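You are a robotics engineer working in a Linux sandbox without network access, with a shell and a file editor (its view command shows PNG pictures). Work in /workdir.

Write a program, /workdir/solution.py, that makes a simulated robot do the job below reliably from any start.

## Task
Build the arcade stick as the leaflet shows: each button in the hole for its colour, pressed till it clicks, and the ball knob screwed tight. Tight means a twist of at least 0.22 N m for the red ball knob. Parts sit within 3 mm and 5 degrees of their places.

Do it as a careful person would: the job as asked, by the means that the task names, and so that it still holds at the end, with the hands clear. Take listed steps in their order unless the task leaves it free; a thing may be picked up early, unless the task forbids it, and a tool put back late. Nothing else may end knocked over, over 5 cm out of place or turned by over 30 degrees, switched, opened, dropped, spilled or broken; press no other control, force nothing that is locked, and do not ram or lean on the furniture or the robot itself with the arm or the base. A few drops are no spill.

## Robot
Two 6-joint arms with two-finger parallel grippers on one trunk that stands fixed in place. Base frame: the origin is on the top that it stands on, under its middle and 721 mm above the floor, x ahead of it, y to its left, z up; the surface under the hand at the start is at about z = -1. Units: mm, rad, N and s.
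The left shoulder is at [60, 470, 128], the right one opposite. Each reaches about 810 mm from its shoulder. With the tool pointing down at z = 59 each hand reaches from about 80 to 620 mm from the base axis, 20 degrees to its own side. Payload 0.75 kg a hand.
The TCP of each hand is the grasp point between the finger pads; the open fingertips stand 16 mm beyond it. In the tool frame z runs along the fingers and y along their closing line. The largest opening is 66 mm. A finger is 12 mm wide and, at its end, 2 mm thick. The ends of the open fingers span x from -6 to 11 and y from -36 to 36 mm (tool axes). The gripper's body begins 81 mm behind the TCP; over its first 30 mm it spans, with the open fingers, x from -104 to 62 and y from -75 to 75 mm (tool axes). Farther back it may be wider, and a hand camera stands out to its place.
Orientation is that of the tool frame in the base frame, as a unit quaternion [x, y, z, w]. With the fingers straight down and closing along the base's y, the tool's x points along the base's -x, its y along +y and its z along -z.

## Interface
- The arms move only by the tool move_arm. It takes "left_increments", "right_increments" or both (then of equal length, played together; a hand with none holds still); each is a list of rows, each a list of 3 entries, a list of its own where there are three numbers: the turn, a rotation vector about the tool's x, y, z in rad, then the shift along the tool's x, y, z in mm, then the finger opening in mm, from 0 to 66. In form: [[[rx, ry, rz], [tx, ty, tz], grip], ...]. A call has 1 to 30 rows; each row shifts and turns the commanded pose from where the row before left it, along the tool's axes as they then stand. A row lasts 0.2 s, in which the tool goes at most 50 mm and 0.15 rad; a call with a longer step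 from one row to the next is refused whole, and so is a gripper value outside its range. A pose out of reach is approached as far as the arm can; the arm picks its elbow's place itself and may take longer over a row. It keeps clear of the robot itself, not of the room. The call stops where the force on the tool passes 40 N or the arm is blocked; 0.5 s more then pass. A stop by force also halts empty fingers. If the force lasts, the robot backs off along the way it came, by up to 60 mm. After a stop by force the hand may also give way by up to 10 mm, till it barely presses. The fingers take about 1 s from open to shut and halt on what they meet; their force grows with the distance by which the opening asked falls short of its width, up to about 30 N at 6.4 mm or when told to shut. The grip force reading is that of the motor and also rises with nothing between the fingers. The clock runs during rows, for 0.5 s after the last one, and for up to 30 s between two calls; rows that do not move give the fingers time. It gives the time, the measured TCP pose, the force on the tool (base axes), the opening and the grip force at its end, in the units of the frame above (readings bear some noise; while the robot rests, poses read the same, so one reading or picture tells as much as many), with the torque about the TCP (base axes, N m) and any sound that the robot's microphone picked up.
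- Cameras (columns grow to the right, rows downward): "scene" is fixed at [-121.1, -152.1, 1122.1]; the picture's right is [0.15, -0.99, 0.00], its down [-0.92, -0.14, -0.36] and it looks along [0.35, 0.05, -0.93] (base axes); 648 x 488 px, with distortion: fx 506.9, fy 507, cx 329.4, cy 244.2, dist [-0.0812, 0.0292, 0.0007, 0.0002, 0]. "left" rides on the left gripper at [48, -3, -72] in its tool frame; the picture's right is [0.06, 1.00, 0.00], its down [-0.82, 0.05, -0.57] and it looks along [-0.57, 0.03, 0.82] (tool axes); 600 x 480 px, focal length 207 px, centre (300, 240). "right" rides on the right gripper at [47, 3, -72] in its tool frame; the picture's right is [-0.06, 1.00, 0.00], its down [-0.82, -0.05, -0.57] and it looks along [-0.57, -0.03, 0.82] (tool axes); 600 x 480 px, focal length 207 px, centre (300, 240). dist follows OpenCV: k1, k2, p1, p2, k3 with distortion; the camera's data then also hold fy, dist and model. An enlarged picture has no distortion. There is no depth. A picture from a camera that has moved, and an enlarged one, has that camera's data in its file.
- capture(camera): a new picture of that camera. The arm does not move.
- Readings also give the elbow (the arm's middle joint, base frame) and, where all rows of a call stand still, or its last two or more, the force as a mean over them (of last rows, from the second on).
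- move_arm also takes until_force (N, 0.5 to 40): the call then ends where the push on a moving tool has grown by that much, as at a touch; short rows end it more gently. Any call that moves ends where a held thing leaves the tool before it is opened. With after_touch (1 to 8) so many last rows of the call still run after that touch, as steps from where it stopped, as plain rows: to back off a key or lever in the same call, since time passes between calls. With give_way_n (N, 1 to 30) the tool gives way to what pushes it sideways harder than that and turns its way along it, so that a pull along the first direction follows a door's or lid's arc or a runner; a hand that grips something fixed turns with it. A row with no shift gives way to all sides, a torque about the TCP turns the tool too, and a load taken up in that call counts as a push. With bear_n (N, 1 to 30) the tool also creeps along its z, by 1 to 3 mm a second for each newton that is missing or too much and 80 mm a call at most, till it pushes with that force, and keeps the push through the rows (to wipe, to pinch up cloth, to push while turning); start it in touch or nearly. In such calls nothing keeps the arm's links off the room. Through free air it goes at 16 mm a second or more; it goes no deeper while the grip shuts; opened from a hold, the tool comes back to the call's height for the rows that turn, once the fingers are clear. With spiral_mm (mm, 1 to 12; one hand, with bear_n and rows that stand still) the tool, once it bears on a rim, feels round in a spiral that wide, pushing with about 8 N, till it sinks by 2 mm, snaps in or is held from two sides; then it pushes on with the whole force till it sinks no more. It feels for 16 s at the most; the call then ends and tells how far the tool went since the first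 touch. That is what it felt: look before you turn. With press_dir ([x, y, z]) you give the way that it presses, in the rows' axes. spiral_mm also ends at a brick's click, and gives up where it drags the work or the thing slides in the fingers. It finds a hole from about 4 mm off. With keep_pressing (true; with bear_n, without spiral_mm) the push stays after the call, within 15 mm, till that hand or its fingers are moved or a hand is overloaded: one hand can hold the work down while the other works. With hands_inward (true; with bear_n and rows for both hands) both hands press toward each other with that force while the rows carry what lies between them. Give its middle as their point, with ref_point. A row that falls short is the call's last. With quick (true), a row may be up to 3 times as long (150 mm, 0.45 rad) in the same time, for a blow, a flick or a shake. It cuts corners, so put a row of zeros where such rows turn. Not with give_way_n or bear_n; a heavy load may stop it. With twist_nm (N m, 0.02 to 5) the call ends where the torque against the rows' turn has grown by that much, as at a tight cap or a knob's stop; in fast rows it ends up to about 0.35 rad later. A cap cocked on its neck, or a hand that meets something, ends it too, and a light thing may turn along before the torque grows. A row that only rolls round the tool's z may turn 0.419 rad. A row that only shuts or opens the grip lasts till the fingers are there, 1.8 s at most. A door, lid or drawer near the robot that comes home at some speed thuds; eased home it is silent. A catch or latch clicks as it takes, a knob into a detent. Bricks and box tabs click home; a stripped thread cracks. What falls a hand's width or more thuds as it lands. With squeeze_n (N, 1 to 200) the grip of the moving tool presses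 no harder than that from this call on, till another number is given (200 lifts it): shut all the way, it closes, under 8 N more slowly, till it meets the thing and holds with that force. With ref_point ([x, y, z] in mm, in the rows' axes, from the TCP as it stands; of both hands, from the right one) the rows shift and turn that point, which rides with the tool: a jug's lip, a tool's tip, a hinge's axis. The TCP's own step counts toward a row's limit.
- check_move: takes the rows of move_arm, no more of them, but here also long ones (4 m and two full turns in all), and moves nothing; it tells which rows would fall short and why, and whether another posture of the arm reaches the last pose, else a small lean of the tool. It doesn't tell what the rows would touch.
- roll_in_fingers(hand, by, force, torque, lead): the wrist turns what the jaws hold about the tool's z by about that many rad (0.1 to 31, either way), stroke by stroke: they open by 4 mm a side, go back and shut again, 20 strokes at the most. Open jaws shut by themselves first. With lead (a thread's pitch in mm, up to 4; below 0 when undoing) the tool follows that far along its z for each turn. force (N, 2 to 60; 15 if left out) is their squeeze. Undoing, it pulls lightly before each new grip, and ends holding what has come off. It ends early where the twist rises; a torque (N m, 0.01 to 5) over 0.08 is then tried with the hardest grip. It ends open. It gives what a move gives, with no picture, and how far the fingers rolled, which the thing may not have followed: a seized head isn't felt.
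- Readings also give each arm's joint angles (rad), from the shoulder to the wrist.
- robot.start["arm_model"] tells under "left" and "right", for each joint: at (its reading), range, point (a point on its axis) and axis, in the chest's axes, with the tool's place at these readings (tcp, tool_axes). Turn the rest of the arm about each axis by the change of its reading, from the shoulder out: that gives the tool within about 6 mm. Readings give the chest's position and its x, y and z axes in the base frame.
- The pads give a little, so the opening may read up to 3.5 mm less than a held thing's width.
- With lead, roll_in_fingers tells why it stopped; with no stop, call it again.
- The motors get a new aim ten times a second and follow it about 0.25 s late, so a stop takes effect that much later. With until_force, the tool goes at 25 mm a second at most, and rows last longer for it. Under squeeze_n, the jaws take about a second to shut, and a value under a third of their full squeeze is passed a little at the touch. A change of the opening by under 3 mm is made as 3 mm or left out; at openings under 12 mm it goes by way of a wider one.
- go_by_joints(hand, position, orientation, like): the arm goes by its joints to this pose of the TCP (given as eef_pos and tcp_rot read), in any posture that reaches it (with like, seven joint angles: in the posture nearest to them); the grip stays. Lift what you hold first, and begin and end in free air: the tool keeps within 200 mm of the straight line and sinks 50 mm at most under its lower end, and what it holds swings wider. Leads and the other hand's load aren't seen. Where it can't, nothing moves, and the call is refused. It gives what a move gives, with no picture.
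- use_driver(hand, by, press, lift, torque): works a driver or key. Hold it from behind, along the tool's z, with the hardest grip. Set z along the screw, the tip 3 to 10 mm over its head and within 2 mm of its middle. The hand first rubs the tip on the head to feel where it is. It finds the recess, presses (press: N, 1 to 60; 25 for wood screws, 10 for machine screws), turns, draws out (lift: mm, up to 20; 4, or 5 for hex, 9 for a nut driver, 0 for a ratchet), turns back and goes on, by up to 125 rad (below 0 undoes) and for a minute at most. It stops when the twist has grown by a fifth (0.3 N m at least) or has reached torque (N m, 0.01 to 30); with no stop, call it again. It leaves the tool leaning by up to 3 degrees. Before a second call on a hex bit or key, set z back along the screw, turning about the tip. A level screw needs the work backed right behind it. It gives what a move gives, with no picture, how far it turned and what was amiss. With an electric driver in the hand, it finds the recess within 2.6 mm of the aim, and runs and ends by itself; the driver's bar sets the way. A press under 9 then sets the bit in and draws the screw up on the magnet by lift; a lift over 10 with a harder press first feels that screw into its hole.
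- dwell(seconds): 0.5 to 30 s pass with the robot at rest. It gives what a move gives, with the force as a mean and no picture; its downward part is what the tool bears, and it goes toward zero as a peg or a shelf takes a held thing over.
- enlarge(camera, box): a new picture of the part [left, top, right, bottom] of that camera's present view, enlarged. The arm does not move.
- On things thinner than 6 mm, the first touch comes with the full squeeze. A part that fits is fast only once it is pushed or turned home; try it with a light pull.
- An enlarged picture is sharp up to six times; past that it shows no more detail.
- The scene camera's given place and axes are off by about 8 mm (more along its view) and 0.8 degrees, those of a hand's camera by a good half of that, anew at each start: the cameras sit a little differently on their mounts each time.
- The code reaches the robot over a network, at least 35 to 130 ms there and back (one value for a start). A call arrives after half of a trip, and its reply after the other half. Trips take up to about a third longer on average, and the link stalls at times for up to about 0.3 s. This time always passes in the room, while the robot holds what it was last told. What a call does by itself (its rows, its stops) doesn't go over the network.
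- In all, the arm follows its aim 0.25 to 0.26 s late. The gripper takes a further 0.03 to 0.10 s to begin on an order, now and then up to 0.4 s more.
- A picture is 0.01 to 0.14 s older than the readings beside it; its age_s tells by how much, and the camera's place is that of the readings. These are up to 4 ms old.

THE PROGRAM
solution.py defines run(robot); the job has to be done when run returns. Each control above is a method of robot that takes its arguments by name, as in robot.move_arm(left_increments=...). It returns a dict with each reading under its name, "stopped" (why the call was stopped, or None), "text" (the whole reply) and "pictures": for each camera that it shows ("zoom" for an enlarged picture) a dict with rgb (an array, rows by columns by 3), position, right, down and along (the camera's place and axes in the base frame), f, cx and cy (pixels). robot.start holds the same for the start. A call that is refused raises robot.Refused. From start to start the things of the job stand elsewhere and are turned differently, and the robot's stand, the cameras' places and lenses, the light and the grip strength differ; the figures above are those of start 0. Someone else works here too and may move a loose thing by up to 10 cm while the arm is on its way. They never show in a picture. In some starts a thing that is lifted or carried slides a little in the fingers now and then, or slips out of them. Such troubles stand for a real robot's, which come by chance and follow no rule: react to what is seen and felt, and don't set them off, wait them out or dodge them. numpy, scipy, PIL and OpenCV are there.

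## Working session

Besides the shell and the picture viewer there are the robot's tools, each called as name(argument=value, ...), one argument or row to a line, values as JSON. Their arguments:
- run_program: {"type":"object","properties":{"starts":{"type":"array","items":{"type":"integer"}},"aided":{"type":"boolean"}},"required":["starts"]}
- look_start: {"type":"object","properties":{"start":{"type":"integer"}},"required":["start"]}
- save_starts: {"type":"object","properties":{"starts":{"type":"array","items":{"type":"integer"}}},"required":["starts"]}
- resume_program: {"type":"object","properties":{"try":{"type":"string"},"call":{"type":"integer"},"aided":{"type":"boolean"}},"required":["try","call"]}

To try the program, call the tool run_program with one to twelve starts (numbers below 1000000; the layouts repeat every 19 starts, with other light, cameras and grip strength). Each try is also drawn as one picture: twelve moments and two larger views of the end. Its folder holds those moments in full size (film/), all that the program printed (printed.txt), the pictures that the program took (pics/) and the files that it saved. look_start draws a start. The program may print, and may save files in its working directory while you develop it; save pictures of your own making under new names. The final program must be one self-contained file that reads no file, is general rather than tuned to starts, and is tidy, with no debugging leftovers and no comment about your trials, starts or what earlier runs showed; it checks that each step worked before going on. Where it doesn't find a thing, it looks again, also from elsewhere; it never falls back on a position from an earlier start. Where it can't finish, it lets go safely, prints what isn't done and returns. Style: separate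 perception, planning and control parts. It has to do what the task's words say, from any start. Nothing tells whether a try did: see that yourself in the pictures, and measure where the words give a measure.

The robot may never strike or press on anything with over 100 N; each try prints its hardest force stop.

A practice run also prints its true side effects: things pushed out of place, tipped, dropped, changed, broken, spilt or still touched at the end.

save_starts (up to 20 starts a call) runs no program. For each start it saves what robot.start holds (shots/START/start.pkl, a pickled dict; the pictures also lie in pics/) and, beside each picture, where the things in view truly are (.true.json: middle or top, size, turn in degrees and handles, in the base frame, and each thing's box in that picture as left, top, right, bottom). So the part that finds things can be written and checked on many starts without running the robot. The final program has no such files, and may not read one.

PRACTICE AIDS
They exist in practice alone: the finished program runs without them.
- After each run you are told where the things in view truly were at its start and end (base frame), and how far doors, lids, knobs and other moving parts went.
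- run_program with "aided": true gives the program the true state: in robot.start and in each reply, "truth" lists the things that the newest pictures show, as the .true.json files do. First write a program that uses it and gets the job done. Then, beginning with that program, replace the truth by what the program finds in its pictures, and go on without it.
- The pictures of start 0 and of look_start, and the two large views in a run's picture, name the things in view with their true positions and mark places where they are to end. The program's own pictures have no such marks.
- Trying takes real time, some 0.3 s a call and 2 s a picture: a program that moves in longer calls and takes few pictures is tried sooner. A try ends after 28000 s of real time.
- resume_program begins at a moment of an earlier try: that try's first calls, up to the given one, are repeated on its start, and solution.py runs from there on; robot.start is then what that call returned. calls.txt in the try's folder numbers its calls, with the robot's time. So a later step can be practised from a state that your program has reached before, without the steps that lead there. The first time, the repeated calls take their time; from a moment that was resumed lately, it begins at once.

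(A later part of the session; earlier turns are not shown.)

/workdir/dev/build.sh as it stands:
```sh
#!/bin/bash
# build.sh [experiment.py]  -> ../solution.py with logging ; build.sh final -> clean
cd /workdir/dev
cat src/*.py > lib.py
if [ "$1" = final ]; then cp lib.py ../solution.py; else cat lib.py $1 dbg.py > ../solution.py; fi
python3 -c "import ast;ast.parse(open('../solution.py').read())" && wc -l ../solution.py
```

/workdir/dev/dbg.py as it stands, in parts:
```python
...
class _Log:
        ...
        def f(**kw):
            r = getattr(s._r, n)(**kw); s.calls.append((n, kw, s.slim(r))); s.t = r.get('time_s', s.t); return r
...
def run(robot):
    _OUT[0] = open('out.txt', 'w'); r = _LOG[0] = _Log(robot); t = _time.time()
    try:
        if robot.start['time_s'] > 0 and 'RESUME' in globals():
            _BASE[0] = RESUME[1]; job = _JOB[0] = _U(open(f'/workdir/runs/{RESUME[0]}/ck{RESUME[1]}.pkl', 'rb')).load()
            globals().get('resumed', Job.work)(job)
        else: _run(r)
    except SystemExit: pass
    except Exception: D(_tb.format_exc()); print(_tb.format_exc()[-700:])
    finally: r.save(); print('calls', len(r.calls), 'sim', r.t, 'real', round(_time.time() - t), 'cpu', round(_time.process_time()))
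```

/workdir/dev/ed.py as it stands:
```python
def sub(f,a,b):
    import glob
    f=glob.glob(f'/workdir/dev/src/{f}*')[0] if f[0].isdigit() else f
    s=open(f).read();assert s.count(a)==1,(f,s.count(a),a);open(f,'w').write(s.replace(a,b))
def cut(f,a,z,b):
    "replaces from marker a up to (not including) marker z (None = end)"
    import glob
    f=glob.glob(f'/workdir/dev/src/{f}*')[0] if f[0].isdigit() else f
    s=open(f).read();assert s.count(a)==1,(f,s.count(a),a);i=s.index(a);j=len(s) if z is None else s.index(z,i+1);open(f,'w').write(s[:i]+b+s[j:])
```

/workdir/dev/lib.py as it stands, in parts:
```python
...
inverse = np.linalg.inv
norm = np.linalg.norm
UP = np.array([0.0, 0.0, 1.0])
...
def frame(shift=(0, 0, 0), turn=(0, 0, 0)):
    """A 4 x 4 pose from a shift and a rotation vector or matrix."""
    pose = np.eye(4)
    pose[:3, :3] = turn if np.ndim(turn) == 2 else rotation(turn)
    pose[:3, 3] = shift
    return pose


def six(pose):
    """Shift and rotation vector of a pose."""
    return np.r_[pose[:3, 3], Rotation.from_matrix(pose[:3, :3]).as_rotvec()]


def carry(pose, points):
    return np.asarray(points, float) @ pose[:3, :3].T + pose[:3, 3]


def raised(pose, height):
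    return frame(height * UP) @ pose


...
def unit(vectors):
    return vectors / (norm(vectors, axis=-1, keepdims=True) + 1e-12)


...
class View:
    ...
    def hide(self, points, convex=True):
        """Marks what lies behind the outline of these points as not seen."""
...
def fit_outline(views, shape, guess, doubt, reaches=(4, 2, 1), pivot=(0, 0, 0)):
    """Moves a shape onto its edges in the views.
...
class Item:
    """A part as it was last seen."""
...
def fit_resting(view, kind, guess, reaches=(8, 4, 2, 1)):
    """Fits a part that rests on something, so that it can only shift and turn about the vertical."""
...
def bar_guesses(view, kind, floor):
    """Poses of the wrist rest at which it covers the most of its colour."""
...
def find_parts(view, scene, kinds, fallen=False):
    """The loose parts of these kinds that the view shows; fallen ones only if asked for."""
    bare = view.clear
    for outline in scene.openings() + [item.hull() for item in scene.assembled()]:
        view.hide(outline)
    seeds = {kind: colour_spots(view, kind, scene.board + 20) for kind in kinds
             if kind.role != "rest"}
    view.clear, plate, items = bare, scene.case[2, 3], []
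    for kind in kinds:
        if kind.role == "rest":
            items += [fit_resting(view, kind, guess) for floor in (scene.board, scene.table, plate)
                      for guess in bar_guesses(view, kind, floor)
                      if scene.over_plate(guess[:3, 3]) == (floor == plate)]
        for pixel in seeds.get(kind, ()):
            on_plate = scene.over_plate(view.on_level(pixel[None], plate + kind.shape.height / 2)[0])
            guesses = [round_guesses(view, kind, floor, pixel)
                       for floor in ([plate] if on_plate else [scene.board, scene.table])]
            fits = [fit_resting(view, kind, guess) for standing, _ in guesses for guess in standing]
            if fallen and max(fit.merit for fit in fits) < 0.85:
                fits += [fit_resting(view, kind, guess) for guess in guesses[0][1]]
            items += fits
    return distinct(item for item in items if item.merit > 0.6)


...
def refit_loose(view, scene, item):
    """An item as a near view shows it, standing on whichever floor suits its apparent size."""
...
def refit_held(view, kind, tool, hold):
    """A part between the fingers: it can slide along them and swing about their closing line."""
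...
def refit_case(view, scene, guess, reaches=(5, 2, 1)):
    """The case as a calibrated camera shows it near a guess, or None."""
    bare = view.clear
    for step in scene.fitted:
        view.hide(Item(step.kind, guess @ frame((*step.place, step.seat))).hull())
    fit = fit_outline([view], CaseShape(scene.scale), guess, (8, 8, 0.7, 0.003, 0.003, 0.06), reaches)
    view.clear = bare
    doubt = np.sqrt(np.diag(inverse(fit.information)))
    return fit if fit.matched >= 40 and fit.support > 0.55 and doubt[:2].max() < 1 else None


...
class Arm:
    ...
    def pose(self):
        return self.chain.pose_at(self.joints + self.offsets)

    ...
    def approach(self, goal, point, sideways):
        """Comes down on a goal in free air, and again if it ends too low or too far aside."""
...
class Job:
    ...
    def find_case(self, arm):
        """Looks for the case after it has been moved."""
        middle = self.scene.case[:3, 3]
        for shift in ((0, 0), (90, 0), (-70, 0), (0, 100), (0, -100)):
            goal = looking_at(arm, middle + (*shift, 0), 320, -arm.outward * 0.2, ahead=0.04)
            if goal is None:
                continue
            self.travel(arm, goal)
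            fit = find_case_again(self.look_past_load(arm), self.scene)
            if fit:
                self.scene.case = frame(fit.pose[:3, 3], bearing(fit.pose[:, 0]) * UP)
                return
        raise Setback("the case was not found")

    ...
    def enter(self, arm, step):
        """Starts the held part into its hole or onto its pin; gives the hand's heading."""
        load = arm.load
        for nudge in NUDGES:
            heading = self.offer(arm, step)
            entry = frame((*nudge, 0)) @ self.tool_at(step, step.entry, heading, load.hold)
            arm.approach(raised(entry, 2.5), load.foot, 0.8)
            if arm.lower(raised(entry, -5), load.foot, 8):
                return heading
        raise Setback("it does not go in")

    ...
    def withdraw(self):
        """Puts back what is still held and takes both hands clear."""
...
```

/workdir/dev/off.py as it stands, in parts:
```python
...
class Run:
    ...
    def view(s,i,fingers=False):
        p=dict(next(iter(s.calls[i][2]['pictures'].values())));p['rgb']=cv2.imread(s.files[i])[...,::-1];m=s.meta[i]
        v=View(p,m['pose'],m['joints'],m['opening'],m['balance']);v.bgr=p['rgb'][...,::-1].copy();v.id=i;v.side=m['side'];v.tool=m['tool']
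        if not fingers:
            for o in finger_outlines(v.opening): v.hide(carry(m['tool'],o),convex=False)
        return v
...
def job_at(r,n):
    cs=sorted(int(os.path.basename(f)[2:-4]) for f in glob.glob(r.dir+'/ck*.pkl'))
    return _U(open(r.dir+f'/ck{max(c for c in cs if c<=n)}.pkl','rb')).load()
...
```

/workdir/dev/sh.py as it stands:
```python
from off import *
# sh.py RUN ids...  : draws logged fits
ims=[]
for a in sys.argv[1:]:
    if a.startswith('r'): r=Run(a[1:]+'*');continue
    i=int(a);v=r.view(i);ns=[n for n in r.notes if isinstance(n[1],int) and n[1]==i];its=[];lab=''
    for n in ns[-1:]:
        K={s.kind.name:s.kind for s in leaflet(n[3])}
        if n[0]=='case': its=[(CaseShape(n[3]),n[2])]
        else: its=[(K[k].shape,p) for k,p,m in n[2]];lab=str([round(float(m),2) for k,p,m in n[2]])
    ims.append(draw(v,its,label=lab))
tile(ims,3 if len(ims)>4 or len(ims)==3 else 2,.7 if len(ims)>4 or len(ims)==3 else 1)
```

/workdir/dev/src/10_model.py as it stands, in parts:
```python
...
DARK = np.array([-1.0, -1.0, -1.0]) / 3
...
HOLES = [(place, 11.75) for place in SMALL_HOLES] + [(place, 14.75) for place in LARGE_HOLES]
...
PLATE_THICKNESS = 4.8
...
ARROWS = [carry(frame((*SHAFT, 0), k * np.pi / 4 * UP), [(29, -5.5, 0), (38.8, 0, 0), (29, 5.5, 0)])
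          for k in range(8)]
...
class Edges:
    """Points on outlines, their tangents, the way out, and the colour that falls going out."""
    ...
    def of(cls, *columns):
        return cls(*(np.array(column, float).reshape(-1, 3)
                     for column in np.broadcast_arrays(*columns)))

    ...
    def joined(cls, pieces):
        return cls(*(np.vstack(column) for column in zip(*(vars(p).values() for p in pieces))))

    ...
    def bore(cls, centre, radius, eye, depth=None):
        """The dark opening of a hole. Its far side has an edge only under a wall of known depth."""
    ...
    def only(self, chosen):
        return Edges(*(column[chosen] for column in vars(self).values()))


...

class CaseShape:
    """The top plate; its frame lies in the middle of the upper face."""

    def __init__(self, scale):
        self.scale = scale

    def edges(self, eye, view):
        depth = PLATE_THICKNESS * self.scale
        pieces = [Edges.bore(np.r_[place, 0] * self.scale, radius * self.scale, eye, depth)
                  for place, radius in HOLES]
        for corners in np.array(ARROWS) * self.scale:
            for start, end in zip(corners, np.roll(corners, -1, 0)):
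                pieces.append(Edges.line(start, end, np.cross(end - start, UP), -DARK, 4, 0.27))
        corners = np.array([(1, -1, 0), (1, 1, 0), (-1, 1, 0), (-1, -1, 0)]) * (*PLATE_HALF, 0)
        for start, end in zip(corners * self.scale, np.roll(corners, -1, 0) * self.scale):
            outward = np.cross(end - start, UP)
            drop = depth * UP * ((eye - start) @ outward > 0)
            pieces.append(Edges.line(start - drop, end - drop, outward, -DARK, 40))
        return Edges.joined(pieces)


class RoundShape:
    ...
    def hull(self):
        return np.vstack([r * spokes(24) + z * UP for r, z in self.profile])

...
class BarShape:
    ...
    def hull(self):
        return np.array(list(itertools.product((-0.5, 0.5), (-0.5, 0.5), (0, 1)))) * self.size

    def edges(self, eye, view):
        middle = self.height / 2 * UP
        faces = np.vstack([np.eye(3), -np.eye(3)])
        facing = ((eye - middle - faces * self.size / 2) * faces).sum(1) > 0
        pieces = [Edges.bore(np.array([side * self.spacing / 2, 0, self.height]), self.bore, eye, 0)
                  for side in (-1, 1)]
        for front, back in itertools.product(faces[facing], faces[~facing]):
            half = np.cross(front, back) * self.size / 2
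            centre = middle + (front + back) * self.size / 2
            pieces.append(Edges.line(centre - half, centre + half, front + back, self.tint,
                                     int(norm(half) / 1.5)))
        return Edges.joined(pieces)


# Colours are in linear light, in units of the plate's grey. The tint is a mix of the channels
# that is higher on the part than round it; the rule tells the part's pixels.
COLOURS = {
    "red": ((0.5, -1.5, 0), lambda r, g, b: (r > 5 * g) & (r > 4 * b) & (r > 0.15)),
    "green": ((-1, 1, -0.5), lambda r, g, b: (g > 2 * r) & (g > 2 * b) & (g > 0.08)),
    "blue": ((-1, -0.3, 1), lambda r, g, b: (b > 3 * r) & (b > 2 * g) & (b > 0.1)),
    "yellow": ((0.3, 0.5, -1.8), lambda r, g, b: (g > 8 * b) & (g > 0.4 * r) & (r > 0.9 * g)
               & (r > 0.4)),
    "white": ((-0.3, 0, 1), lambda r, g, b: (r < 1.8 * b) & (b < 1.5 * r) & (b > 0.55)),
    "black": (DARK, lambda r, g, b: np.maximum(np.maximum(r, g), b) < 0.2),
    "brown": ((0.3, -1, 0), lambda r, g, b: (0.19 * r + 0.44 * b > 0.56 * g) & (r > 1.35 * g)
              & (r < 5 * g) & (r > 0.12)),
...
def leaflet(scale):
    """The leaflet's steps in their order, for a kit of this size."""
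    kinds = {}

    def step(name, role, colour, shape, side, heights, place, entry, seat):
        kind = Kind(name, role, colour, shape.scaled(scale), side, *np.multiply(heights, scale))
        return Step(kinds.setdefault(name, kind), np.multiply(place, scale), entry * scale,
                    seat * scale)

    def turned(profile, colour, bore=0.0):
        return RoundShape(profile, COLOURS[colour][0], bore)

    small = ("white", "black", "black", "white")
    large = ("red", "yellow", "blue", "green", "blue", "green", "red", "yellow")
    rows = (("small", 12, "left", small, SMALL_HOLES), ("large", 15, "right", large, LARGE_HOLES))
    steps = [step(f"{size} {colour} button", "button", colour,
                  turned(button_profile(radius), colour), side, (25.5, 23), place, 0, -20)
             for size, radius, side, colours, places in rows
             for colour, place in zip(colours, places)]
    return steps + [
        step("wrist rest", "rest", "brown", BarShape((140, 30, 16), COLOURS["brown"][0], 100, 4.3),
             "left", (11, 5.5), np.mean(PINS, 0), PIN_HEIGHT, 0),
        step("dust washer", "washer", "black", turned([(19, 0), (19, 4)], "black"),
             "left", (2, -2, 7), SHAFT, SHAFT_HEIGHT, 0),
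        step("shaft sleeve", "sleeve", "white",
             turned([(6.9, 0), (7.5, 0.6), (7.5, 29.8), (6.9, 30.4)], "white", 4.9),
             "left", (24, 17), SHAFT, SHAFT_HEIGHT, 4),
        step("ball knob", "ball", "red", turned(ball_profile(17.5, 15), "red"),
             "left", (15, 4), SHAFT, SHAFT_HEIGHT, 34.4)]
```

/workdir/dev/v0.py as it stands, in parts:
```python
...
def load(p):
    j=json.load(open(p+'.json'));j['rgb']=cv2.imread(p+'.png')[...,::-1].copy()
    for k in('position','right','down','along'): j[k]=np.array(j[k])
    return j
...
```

View /workdir/dev/t.png

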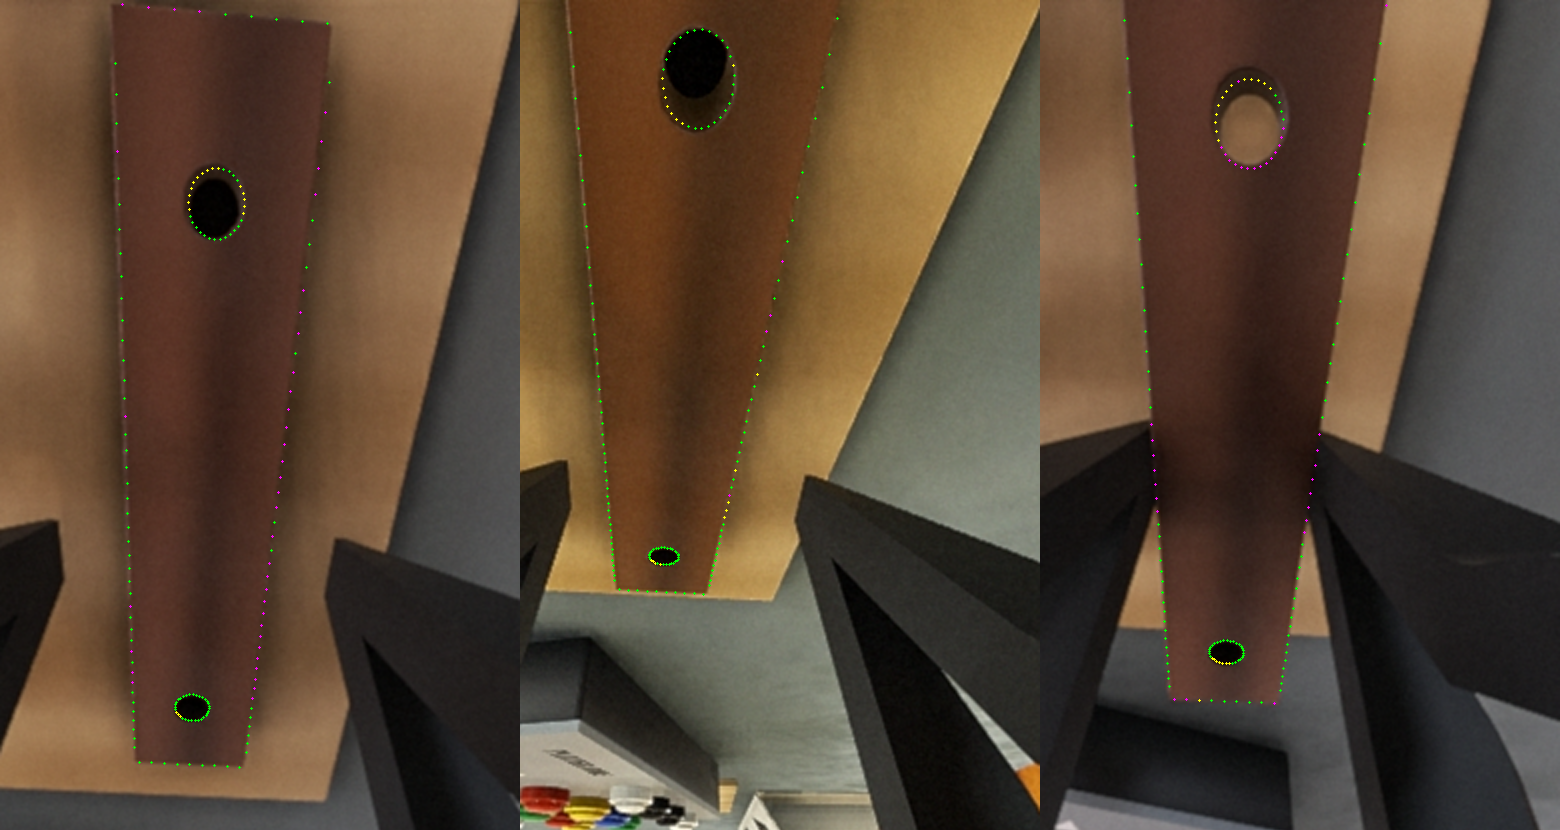

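```bash
cd /workdir/dev && python3 - <<'E'
from ed import *
sub('10','''        pieces = [Edges.bore(np.array([side * self.spacing / 2, 0, self.height]), self.bore, eye, 0)
                  for side in (-1, 1)]
''','''        pieces = [self._hole(np.array([side * self.spacing / 2, 0, self.height]), eye,
                             held=view.opening < self.size[1] + 1) for side in (-1, 1)]
''')
sub('10','''                                     int(norm(half) / 1.5)))
        return Edges.joined(pieces)
''','''                                     int(norm(half) / 1.5)))
        return Edges.joined(pieces)

    def _hole(self, centre, eye, held):
        """A hole's dark mouth or, seen from straight above, the gap that one looks through."""
        offset = ((eye - centre) * self.height / (eye - centre)[2])[:2]
        if norm(offset) > 1.5 * self.bore:
            return Edges.bore(centre, self.bore, eye, 0)
        gap = Edges.bore(centre, self.bore, eye, self.height)
        gap = gap.only(abs(gap.outward[:, :2] @ offset) > offset @ offset / (2 * self.bore))
        return Edges.of(gap.points, gap.tangents, -gap.outward, DARK) if held else gap
''')
sub('10','"brown": ((0.3, -1, 0),','"brown": ((0.3, -1, 0.45),')
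sub('10','100, 4.3)','100, 4.5)')
cut('10','class CaseShape','        for corners in np.array(ARROWS)','''class CaseShape:
    """The top plate with the buttons in it; its frame lies in the middle of the upper face."""

    def __init__(self, scale, buttons=()):
        self.scale, self.buttons = scale, buttons

    def edges(self, eye, view):
        depth = PLATE_THICKNESS * self.scale
        pieces = [Edges.bore(np.r_[place, 0] * self.scale, radius * self.scale, eye, depth)
                  for place, radius in HOLES[len(self.buttons):]]
        for step in self.buttons:
            foot = np.r_[step.place, step.seat]
            if step.kind.colour != "white" and unit(eye - foot)[2] > 0.6:
                edges = step.kind.shape.edges(eye - foot, view)
                edges.points += foot
                pieces.append(edges.only(np.flatnonzero(edges.points[:, 2] > -0.1)[::2]))
''')
cut('20','''    bare = view.clear
    for step in scene.fitted:''','    doubt = np.sqrt','''    bare, buttons = view.clear, scene.fitted[:len(HOLES)]
    for step in scene.fitted[len(HOLES):]:
        view.hide(Item(step.kind, guess @ frame((*step.place, step.seat))).hull())
    fit = fit_outline([view], CaseShape(scene.scale, buttons), guess,
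                      (8, 8, 0.7, 0.003, 0.003, 0.06), reaches)
    view.clear = bare
''')
sub('sh.py',"CaseShape(n[3]),","CaseShape(n[3],leaflet(n[3])[:min(n[4],12)]),")
E
./build.sh; cat > q9.py <<'E'
from off import *
import time
for run in ('020_start20','020_start5'):
  r=Run(run)
  for n in r.notes:
    if n[0]=='cal': continue
    i=n[1];job=job_at(r,i) if i>46 else None
    if job is None or (i>480 and not 606<i<624) or (run[-2:]=='t5' and 440<i<600): continue
    sc=job.scene;L=leaflet(sc.scale);kind=L[12].kind;sc.fitted=L[:len(sc.fitted)]
    if n[0]=='case' and r.meta[i]['pose'][2,3]<250:
        v=r.view(i);m=[m for m in r.notes if m[0]=='held' and m[1]==i-1]
        if m: v.hide(carry(m[0][2][0][1],{s.kind.name:s.kind for s in L}[m[0][2][0][0]].shape.hull()))
        t=time.time();f=refit_case(v,sc,n[5]);pl=frame((*L[len(sc.fitted)].place,0))
        print(i,len(sc.fitted),f and (int(f.shown),f.matched,six(inverse(n[5]@pl)@f.pose@pl)[[0,1,2,5]]*[1,1,1,1e3],six(inverse(n[5]@pl)@n[2]@pl)[:3]),round(time.time()-t,2))
    elif n[0]=='loose' and 'rest' in n[2][0][0]: sc.case=n[4];it=refit_loose(r.view(i),sc,Item(kind,n[5]));print('loose',i,round(it.merit,2),it.pose[:3,3]-sc.board*UP)
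    elif n[0]=='held' and 'rest' in n[2][0][0]:
        it=refit_held(r.view(i),kind,n[4],n[5]);h=inverse(n[4])@it.pose;print('held',i,round(it.merit,2),carry(h,kind.waist*UP),np.degrees(h[:2,2]))
E
python3 q9.py | sed 's/array//g; s/  */ /g'
```

```text
1892 ../solution.py
62 0 (239, 217, ([0.17, 0.16, 0.91, 0.66]), ([0.17, 0.16, 0.91])) 0.01
92 1 (295, 267, ([-0.08, -0.25, -0.04, -0.32]), ([-0.08, -0.25, -0.04])) 0.01
119 1 (318, 284, ([-0.22, -0.03, -1.6 , 8.79]), ([-0.21, -0.03, -1.6 ])) 0.01
148 2 (229, 211, ([-0.34, -0.29, 1.7 , -8.55]), ([-0.34, -0.31, 1.68])) 0.02
209 3 (234, 231, ([-0.06, 0.4 , -1.63, 8.75]), ([-0.05, 0.43, -1.58])) 0.02
237 4 (286, 261, ([-0.11, 0.41, -0.2 , 0.75]), ([-0.12, 0.41, -0.19])) 0.02
262 5 (303, 278, ([ 0.32, -0.23, 0.08, 0.09]), ([ 0.33, -0.23, 0.11])) 0.03
286 6 (308, 278, ([-0.03, -0.25, 0.14, 0.13]), ([-0.03, -0.25, 0.15])) 0.04
316 7 (234, 226, ([-0.07, -0.05, -0.18, -1.51]), ([-0.09, -0.06, -0.13])) 0.04
342 8 (307, 287, ([-0.05, 0.06, 0.38, 0.85]), ([-0.05, 0.05, 0.4 ])) 0.05
370 9 (273, 259, ([-0.36, 0.2 , -0.37, -0.07]), ([-0.35, 0.17, -0.38])) 0.05
405 10 (219, 202, ([ 0.31, 0.05, -0. , 0.37]), ([ 0.33, 0.02, -0.05])) 0.06
429 11 (227, 207, ([-0.3 , -0.45, -0.06, -0.46]), ([-0.29, -0.42, 0.03])) 0.07
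loose 465 0.48 [307.09 282.94 1.76]
held 473 0.7 [3.46 0. 9.41] [ 0.15 -0.01]
held 475 0.42 [ 3.42 -0.08 9.33] [-0.06 0.15]
476 12 (162, 143, ([-1.08, 1.13, 0.94, -9.41]), ([-0., 0., 0.])) 0.07
held 480 0.44 [ 3.49 -0.06 9.42] [ 0.15 -0. ]
held 609 0.62 [3.2 0.01 9.44] [ 0.2 -0.42]
64 0 (273, 256, ([-0.72, -0.85, -0.16, -2.32]), ([-0.72, -0.85, -0.16])) 0.01
88 1 (242, 234, ([-0.08, 0.71, -0.18, 1.15]), ([-0.08, 0.71, -0.18])) 0.01
141 2 (249, 224, ([ 0.57, 0.73, 0.12, 11.87]), ([0.57, 0.74, 0.13])) 0.02
190 3 (221, 209, ([-0.08, -0.17, 0.24, -0.27]), ([-0.08, -0.16, 0.25])) 0.02
218 4 (301, 277, ([ 0.03, 0.3 , -0.39, -0.46]), ([ 0.03, 0.3 , -0.39])) 0.02
252 5 (259, 246, ([-0.4 , -0. , 0.11, 0.45]), ([-0.42, -0.02, 0.14])) 0.03
277 6 (217, 199, ([ 0.46, 0.13, 0.01, -1.01]), ([0.46, 0.14, 0.02])) 0.04
299 7 (208, 184, ([-0.17, 0.03, 0.29, 0.5 ]), ([-0.15, 0.03, 0.25])) 0.04
324 8 (239, 229, ([ 0.17, -0.48, -0.21, 0.58]), ([ 0.18, -0.48, -0.2 ])) 0.05
352 9 (246, 216, ([-0.39, 0.29, -0.08, -0.79]), ([-0.32, 0.25, -0. ])) 0.06
378 10 (207, 187, ([ 0.45, -0.23, 0.09, 0.46]), ([ 0.47, -0.26, 0.04])) 0.06
402 11 (202, 174, ([-0.15, 0.11, 0.04, -0.16]), ([-0.15, 0.13, 0.12])) 0.07
loose 416 0.93 [340.41 287.74 -2.89]
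held 423 0.84 [ 2.75 -0.01 11.18] [-19.11 -0.77]
held 425 0.98 [ 2.76 0.11 11.23] [-19.03 -0.57]
426 12 (173, 149, ([ -0.45, -0.22, 0.33, -11.52]), ([ 0., -0., 0.])) 0.07
held 438 0.95 [ 2.74 0.1 11.18] [-19.11 -0.52]
439 12 (141, 121, ([ 0.77, -1.62, 0.58, -3.65]), ([0., 0., 0.])) 0.05
loose 611 0.63 [ 263.12 -118. 39.73]
held 619 0.91 [ 2.44 0.03 11. ] [0.42 0.21]
held 621 0.89 [ 2.43 0.03 11.02] [0.43 0.14]
622 12 (126, 108, ([ 0.19, -1.18, -0.23, 6.55]), ([0., 0., 0.])) 0.07
```

```bash
cd /workdir/dev && cat > q10.py <<'E'
from off import *
S=[]
for run,ids in (('020_start20',(465,473,475,480,609,462,456,460)),('020_start5',(416,423,425,611,619))):
  r=Run(run)
  for i in ids:
    n=[n for n in r.notes if isinstance(n[1],int) and n[1]==i][-1];sc=job_at(r,i).scene;S.append((r.view(i),n,sc))
for tint in ((.3,-1,0),(.6,-2,0),(.6,-2,.5),(.8,-2,.3),(.5,-2,.5),(1,-3,.8),(.4,-2,.3),(.8,-3,.6)):
  out=[]
  for v,n,sc in S:
    kind=leaflet(sc.scale)[12].kind;kind.shape.tint=np.array(tint,float)
    if n[0]=='loose': it=refit_loose(v,sc,Item(kind,n[5]))
    elif n[0]=='held': it=refit_held(v,kind,n[4],n[5])
    else: it=max([fit_resting(v,kind,g) for g in bar_guesses(v,kind,sc.board)],key=lambda f:f.merit,default=Item(kind,None,-1))
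    out.append(it.merit)
  print(tint,np.array(out))
E
python3 q10.py; python3 sh.py r020_start20 456 460 462
```

```text
(0.3, -1, 0) [0.68 0.96 0.91 0.96 0.99 0.88 0.54 0.51 0.89 0.86 0.99 0.81 0.91]
(0.6, -2, 0) [0.85 0.97 0.91 0.96 0.99 0.98 0.69 0.7  0.87 0.85 0.99 0.81 0.91]
(0.6, -2, 0.5) [0.94 0.99 0.91 0.96 1.   0.99 0.83 0.71 0.92 0.86 0.98 0.81 0.91]
(0.8, -2, 0.3) [0.95 0.97 0.93 0.96 0.97 0.94 0.89 0.63 0.95 0.88 0.98 0.8  0.94]
(0.5, -2, 0.5) [0.89 0.96 0.9  0.96 0.99 0.98 0.67 0.69 0.92 0.85 0.98 0.74 0.9 ]
(1, -3, 0.8) [0.96 0.99 0.92 0.96 1.   0.99 0.89 0.66 0.95 0.87 0.99 0.81 0.91]
(0.4, -2, 0.3) [0.82 0.94 0.92 0.95 0.99 0.95 0.62 0.63 0.91 0.85 0.98 0.72 0.9 ]
(0.8, -3, 0.6) [0.9  0.97 0.9  0.96 0.99 0.98 0.72 0.7  0.9  0.86 0.98 0.76 0.91]
```

View /workdir/dev/t.png

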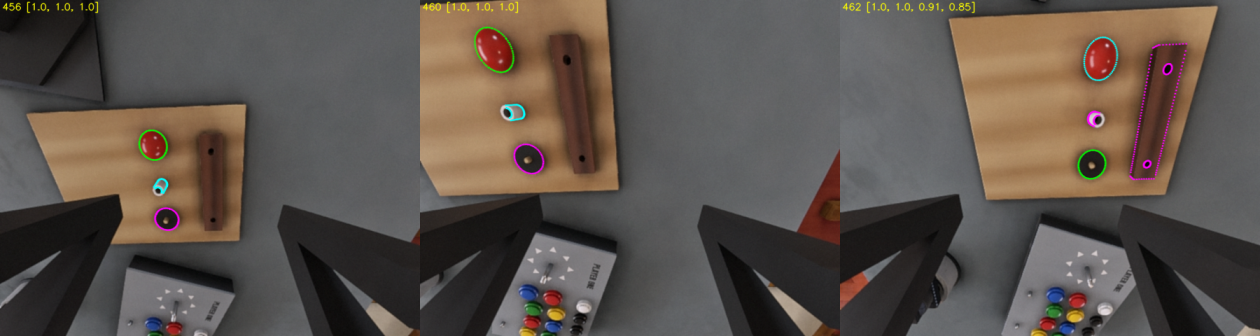

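```bash
cd /workdir/dev && python3 - <<'E'
from ed import *
sub('10','"brown": ((0.3, -1, 0.45),','"brown": ((1, -3, 0.8),')
sub('50','''        middle = self.scene.case[:3, 3]
        for shift''','''        middle = self.scene.case[:3, 3]
        if arm.load and arm.load.kind.role == "rest":
            arm = next(other for other in self.arms.values() if other is not arm)
        for shift''')
sub('50','''"""Looks for the case after it has been moved."""''','''"""Looks for the case after it has been moved; a camera behind the bar would see too little."""''')
sub('dbg.py',"""            globals().get('resumed'""","""            job.steps = leaflet(job.scene.scale); K = {s.kind.name: s.kind for s in job.steps}; job.done = job.steps[:len(job.done)]; job.scene.fitted = job.steps[:len(job.scene.fitted)]
            for i in job.scene.loose: i.kind = K[i.kind.name]
            globals().get('resumed'""")
sub('dbg.py',"""Job.work)(job)
""","""Job.work)(job); job.withdraw()
""")
E
cat > rs <<'E'
#!/bin/bash
echo "RESUME=('$1',$2)" > /workdir/dev/r.py; [ -n "$3" ] && cat /workdir/dev/$3 >> /workdir/dev/r.py; /workdir/dev/build.sh r.py
E
chmod +x rs; ./rs 020_start20 451
```

```text
1897 ../solution.py
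```

resume_program(
  try="020_start20",
  call=451,
  aided=true,
)

```text
start 20: the program ran to its end; ended at 914 s after 263 calls; force stops 0; side effects: none; picture: runs/021_start20/film.png
truly, at the start (base frame, mm): arcade stick case middle [258.0, -9.0, 39.0], turned -100.0 degrees; wrist rest middle [308.0, 283.0, 11.0], turned -80.0 degrees; dust washer middle [247.0, 225.0, 12.0], turned -80.0 degrees; shaft sleeve middle [238.0, 276.0, 17.0], turned -80.0 degrees; small white button middle [160.0, 234.0, 19.0], turned -80.0 degrees; small black button middle [144.0, 323.0, 19.0], turned -80.0 degrees; small black button middle [168.0, 190.0, 19.0], turned -80.0 degrees; small white button middle [152.0, 279.0, 19.0], turned -80.0 degrees; large red button middle [309.0, -379.0, 19.0], turned -83.0 degrees; large yellow button middle [223.0, -266.0, 19.0], turned -83.0 degrees; large blue button middle [373.0, -309.0, 19.0], turned -83.0 degrees; large green button middle [238.0, -388.0, 19.0], turned -83.0 degrees; large blue button middle [294.0, -257.0, 19.0], turned -83.0 degrees; large green button middle [366.0, -248.0, 19.0], turned -83.0 degrees; large red button middle [230.0, -327.0, 19.0], turned -83.0 degrees; large yellow button middle [302.0, -318.0, 19.0], turned -83.0 degrees
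truly, at the end (base frame, mm): arcade stick case middle [258.0, -8.0, 39.0], turned -100.0 degrees; wrist rest middle [180.0, -37.0, 48.0], turned -100.0 degrees; dust washer middle [273.0, 77.0, 42.0], turned -98.0 degrees; shaft sleeve middle [273.0, 77.0, 58.0], turned -65.0 degrees; small white button middle [328.0, -9.0, 38.0], turned -64.0 degrees; small black button middle [315.0, -83.0, 38.0], turned -26.0 degrees; small black button middle [321.0, -46.0, 38.0], turned 37.0 degrees; small white button middle [308.0, -120.0, 38.0], turned -120.0 degrees; large red button middle [230.0, -66.0, 38.0], turned -115.0 degrees; large yellow button middle [278.0, -35.0, 38.0], turned -91.0 degrees; large blue button middle [233.0, 13.0, 38.0], turned -119.0 degrees; large green button middle [237.0, -27.0, 38.0], turned -99.0 degrees; large blue button middle [271.0, -74.0, 38.0], turned -83.0 degrees; large green button middle [258.0, -111.0, 37.0], turned -117.0 degrees; large red button middle [274.0, 6.0, 38.0], turned -86.0 degrees; large yellow button middle [217.0, -104.0, 38.0], turned -118.0 degrees
calls 264 sim 914.0 real 599 cpu 10
```

```bash
cd /workdir/dev; W=120 ./lg 021 0 9999 | grep -v "down\|relax\|open\|move" | head -90
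```

```text
0 === STEP 12 wrist rest ck 451
3 parts 3 [('dust washer',244,224,4,1.0),('shaft sleeve',236,276,2,0.98),('wrist rest',307,283,2,0.73)]
5 parts 5 [('dust washer',244,220,3,1.0),('shaft sleeve',236,274,2,1.0),('ball knob',227,326,2,1.0),('wrist rest',307,28
5 take left [307,282.1,3] heading -80.3 lean 0.0
8 loose 8 0.92 d [0.2,0.6,1] over board 1.7
19 case 19 (169,151,[-0.3,1.5,1.1,1.8,-1,-9.1])
31 press 12 False F [0.9,-1.7,17] foot [0.1,0.2,-0] 
37 case 37 (360,320,[0.1,-0.9,-0.5,-1.8,2,8.6])
38 fitted 38 0.77 [-0.3,0.5,-0.7,-10.3,3.8,4.1]
38 === STEP 13 dust washer ck 489
38 take left [244.3,223.9,3.5] heading -83.2 lean 0.0
42 loose 42 1.0 d [1.5,0.3,5.6] over board 6.4
52 case 52 (331,290,[0.4,0.7,1,-0.4,0.7,-7.2])
66 case 66 (341,293,[0.3,-0.1,0.3,-0.1,0.2,-1.8])
67 fitted 67 0.82 [-0.3,-0,-1,-0,-0,-0]
67 === STEP 14 shaft sleeve ck 518
67 take left [234.5,276,-4.4] heading -78.0 lean 0.0
70 loose 70 1.0 d [2.4,-0.3,8.4] over board -0.2
80 case 80 (199,185,[-0.1,-0.2,-0.1,-0.5,0.4,0.5])
105 case 105 (405,349,[-0,0.1,-0.1,-0.1,0.9,0.3])
106 fitted 106 1.0 [-0.3,-0.1,-0.2,0,-0,0]
106 === STEP 15 ball knob ck 557
106 take left [227.1,325.3,2.7] heading -70.9 lean 0.0
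109 loose 109 1.0 d [0.4,1.3,1.5] over board 0.2
120 case 120 (224,193,[0.2,-0.1,0.1,-0.5,0.5,-0.2])
129 case 129 (304,257,[-0.2,0.2,-0,-0.3,0.8,2.4])
130 fitted 130 1.0 [0.2,0.1,5.4,-0,0,0]
131 spin -2.47 twist 0.0 F [-1,1,0] 47.3 tip [1.1,-3.7,63.8] 
141 press 7 False F [2.6,-1.8,8] tip [-0.8,-2.2,27.1] 
142 spin 4.0 twist 0.05 F [2,-3,4] 25.5 tip [2.1,2.1,23.8] 
146 fitted 146 1.0 [0.2,-0.4,4.7,0,0,0]
147 spin -4.0 twist -0.02 F [1,-2,-2] 47.5 tip [1.9,-4.7,52.5] 
152 press 7 False F [0.4,0.7,8.5] tip [-0.7,-2.9,32.4] 
153 spin 4.0 twist 0.05 F [0,-1,9] 27.6 tip [2.8,1.7,31.2] 
157 fitted 157 1.0 [0.3,-0.3,4,0,0,0]
158 spin -4.0 twist 0.03 F [2,-4,-1] 47.3 tip [1.5,-5.2,51.8] 
165 press 7 False F [1.8,-3.8,11.2] tip [-1.1,-1.9,26.9] 
166 spin 4.0 twist 0.01 F [0,-4,5] 26.2 tip [2.9,2.3,24.3] 
170 fitted 170 1.0 [-0,-0.2,3.6,0,-0,0]
171 spin -3.99 twist 0.0 F [1,-2,-2] 47.3 tip [-1.7,-4.1,49.1] 
177 press 7 False F [-0.1,-0.2,8.2] tip [-0.8,-2.9,29.7] 
178 spin 4.0 twist 0.02 F [1,-5,3] 26.6 tip [3.2,2.4,26] 
182 fitted 182 1.0 [0.2,-0.2,2.9,0,0,0]
183 spin -4.01 twist -0.03 F [1,-1,-2] 46.5 tip [-0.7,-3.9,50.8] 
188 spin 4.0 twist 0.02 F [-1,-1,-0] 27.9 tip [3.7,1.7,30.5] 
192 fitted 192 1.0 [0,-0.2,2.5,0,0,0]
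193 spin -4.01 twist -0.02 F [1,-1,-3] 46.9 tip [-1.4,-4,48.1] 
198 spin 4.0 twist 0.03 F [2,-5,5] 28.1 tip [3.1,2.1,28.8] 
200 spin 0.07 twist 0.03 F [1,-2,3] 27.7 tip [3.2,1.9,28.8] 
201 spin 0.07 twist 0.06 F [0,-3,0] 27.7 tip [3.3,1.6,28.8] 
202 spin 0.07 twist 0.04 F [0,-2,0] 27.7 tip [3.4,1.4,28.8] 
206 fitted 206 1.0 [0.1,-0.2,1.6,0,0,0]
207 spin -4.21 twist -0.05 F [0,-0,-3] 46.7 tip [-0.4,-3.9,48] 
212 spin 4.0 twist 0.07 F [-4,3,1] 28.3 tip [2.5,1.5,30] 
214 spin 0.07 twist 0.02 F [-3,2,3] 27.9 tip [2.6,1.3,30] 
215 spin 0.07 twist 0.06 F [-3,3,1] 27.9 tip [2.7,1.1,30] 
216 spin 0.07 twist 0.0 F [-2,1,0] 27.9 tip [2.8,0.9,30] 
220 fitted 220 1.0 [-0.2,-0.4,1,0,-0,-0]
221 spin -4.21 twist -0.05 F [-1,-0,-2] 46.9 tip [1,-4.5,48.8] 
226 spin 4.0 twist 0.01 F [0,-1,2] 28.3 tip [3.7,2.2,29.4] 
228 spin 0.07 twist 0.02 F [0,-1,2] 27.9 tip [3.9,1.9,29.4] 
229 spin 0.07 twist 0.07 F [-0,-2,2] 27.9 tip [4,1.6,29.4] 
230 spin 0.07 twist 0.06 F [2,-3,3] 27.9 tip [4.1,1.4,29.3] 
234 fitted 234 1.0 [-0,-0.3,0.5,0,-0,-0]
235 spin -4.21 twist -0.02 F [1,-1,-2] 46.9 tip [0.3,-3.7,45.8] 
240 spin 4.0 twist 0.09 F [2,-1,-2] 27.6 tip [3.4,2.7,28.1] 
242 spin 0.07 twist 0.03 F [1,-1,0] 27.2 tip [3.7,2.3,28.1] 
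243 spin 0.07 twist 0.07 F [2,-3,-1] 27.2 tip [3.8,2,28.1] 
244 spin 0.07 twist 0.06 F [2,-3,-0] 27.2 tip [3.9,1.8,28.1] 
248 fitted 248 1.0 [-0.1,-0.4,-0.3,0,-0,-0]
249 spin -4.21 twist -0.04 F [1,-2,-2] 47.1 tip [-1.4,-4.9,46.1] 
254 spin 4.0 twist 0.23 F [3,-3,0] 27.2 tip [4.6,3.8,24.5] 
256 spin 0.07 twist 0.51 F [-1,2,-0] 26.8 tip [4.8,3.5,24.5] 
260 fitted 260 1.0 [-0.6,-0.6,-0.2,0,-0,0]
```

```bash
cd /workdir/dev && W=100 ./lg 021 78 104; ls ../runs/021_start20/film; cat ../runs/021_start20/printed.txt | head -5 | cut -c1-300; python3 - <<'E'
import cv2
im=cv2.imread('/workdir/runs/021_start20/film.png');cv2.imwrite('t.png',im[400:])
E
```

```text
78 move l [271,72,135] err [-1.8,-0.8,-0.9] F [-3,6,-2] foot [-1.8,-0.7,61.5] 
79 held 79 1.0 waist [3.6,0,8.8] tilt [-0.4,0] open 12.9
80 case 80 (199,185,[-0.1,-0.2,-0.1,-0.5,0.4,0.5])
81 down 5.6 err [-1.9,0.2,12] F [1,-1,2] foot [-1.9,0.2,56.9] 
82 down 6.0 err [-1.1,-0.3,5.8] F [1,-0,2] foot [-1.1,-0.3,50.7] 
83 down 5.8 err [-0.5,-0.6,-0.8] F [0,-2,2] foot [-0.5,-0.6,44.2] 
84 move l [272,72,132] err [-0.3,-0.5,-1.4] F [-0,-0,-3] foot [-0.3,-0.4,58.5] 
85 down 6.8 err [-0.2,0.7,7.8] F [1,-1,2] foot [-0.2,0.7,52.7] 
86 down 7.8 err [-0.9,3,-0.7] F [0,-2,3] foot [-0.9,3,44.2] 
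87 move l [272,74,133] err [-0.3,0.6,0.1] F [-0,2,-4] foot [-0.4,0.7,60] 
88 down 5.0 err [-1.2,-0,12.6] F [1,-1,2] foot [-1.2,-0,57.5] 
89 down 6.3 err [-1,-0.3,6.4] F [2,-2,3] foot [-1,-0.3,51.3] 
90 down 6.4 err [-0.7,-1.3,-0.8] F [2,-1,3] foot [-0.7,-1.3,44.1] 
91 move l [271,72,131] err [-1.3,-0.5,-2.2] F [-1,-0,-3] foot [-1.4,-0.4,57.7] 
92 down 6.4 err [-0.5,1.4,9.1] F [1,-2,2] foot [-0.5,1.4,54] 
93 down 4.5 err [-0.1,1.4,3.6] F [1,-1,2] foot [-0.1,1.4,48.5] 
94 down 3.6 err [-0.2,0.4,-0.4] F [0,-2,2] foot [-0.2,0.4,44.5] 
95 down 7.1 err [-0,-0.4,1] F [0,-1,3] foot [-0,-0.4,38.5] 
96 down 1.0 err [-0.1,0.3,-1.5] F [1,-1,3] foot [-0.1,0.3,35.9] 
97 down 7.3 err [-0.2,0.7,23.7] F [0,-2,4] foot [-0.2,0.7,30.4] 
98 down 7.9 err [0,0.3,14.5] F [1,-2,3] foot [0,0.3,21.2] 
99 down 7.2 err [0.3,-0.2,6.9] F [0,-2,3] foot [0.3,-0.2,13.7] 
100 down 6.9 err [0.1,0.2,0] F [1,-2,2] foot [0.1,0.2,6.8] 
101 relax F [0.5,-1.2,0] tip [-0,0.4,22] 
102 open 21.1 20.9 0.1 tip [-0,0.4,22] 
103 move l [272,73,110] err [-0.6,-0.5,-1.8] F [1,0,-4] tip [-0.5,-0.2,52.2] 
104 move l [272,73,123] err [-0.3,-0.5,-1] F [-1,2,-3] tip [-0.6,0.1,65.4] 
00_0s.png
01_35s.png
02_71s.png
03_109s.png
04_157s.png
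05_220s.png
06_302s.png
07_419s.png
08_579s.png
09_679s.png
10_796s.png
11_914s.png
calls 264 sim 914.0 real 599 cpu 10
```

View /workdir/dev/t.png

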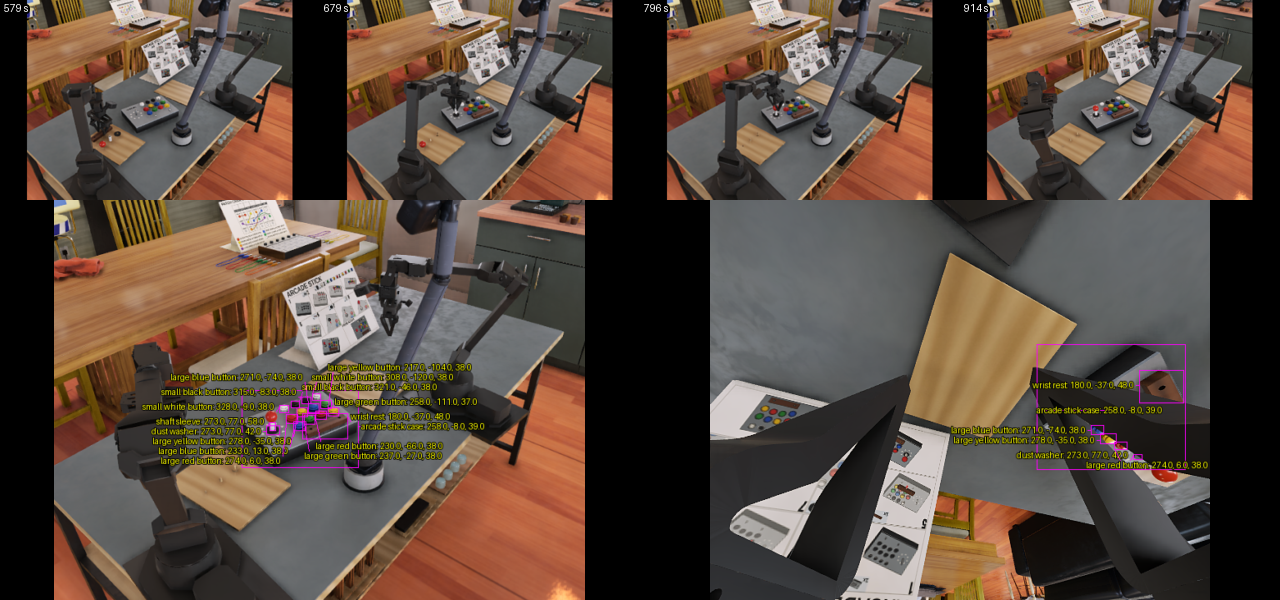

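```bash
cd /workdir/dev && python3 - <<'E'
from ed import *
sub('50','arm.approach(raised(entry, 2.5), load.foot, 0.8)','arm.approach(raised(entry, 2.5), load.foot,\n                         1.3 if step.kind.role in ("washer", "sleeve") else 0.8)')
E
./build.sh
```

```text
1897 ../solution.py
```

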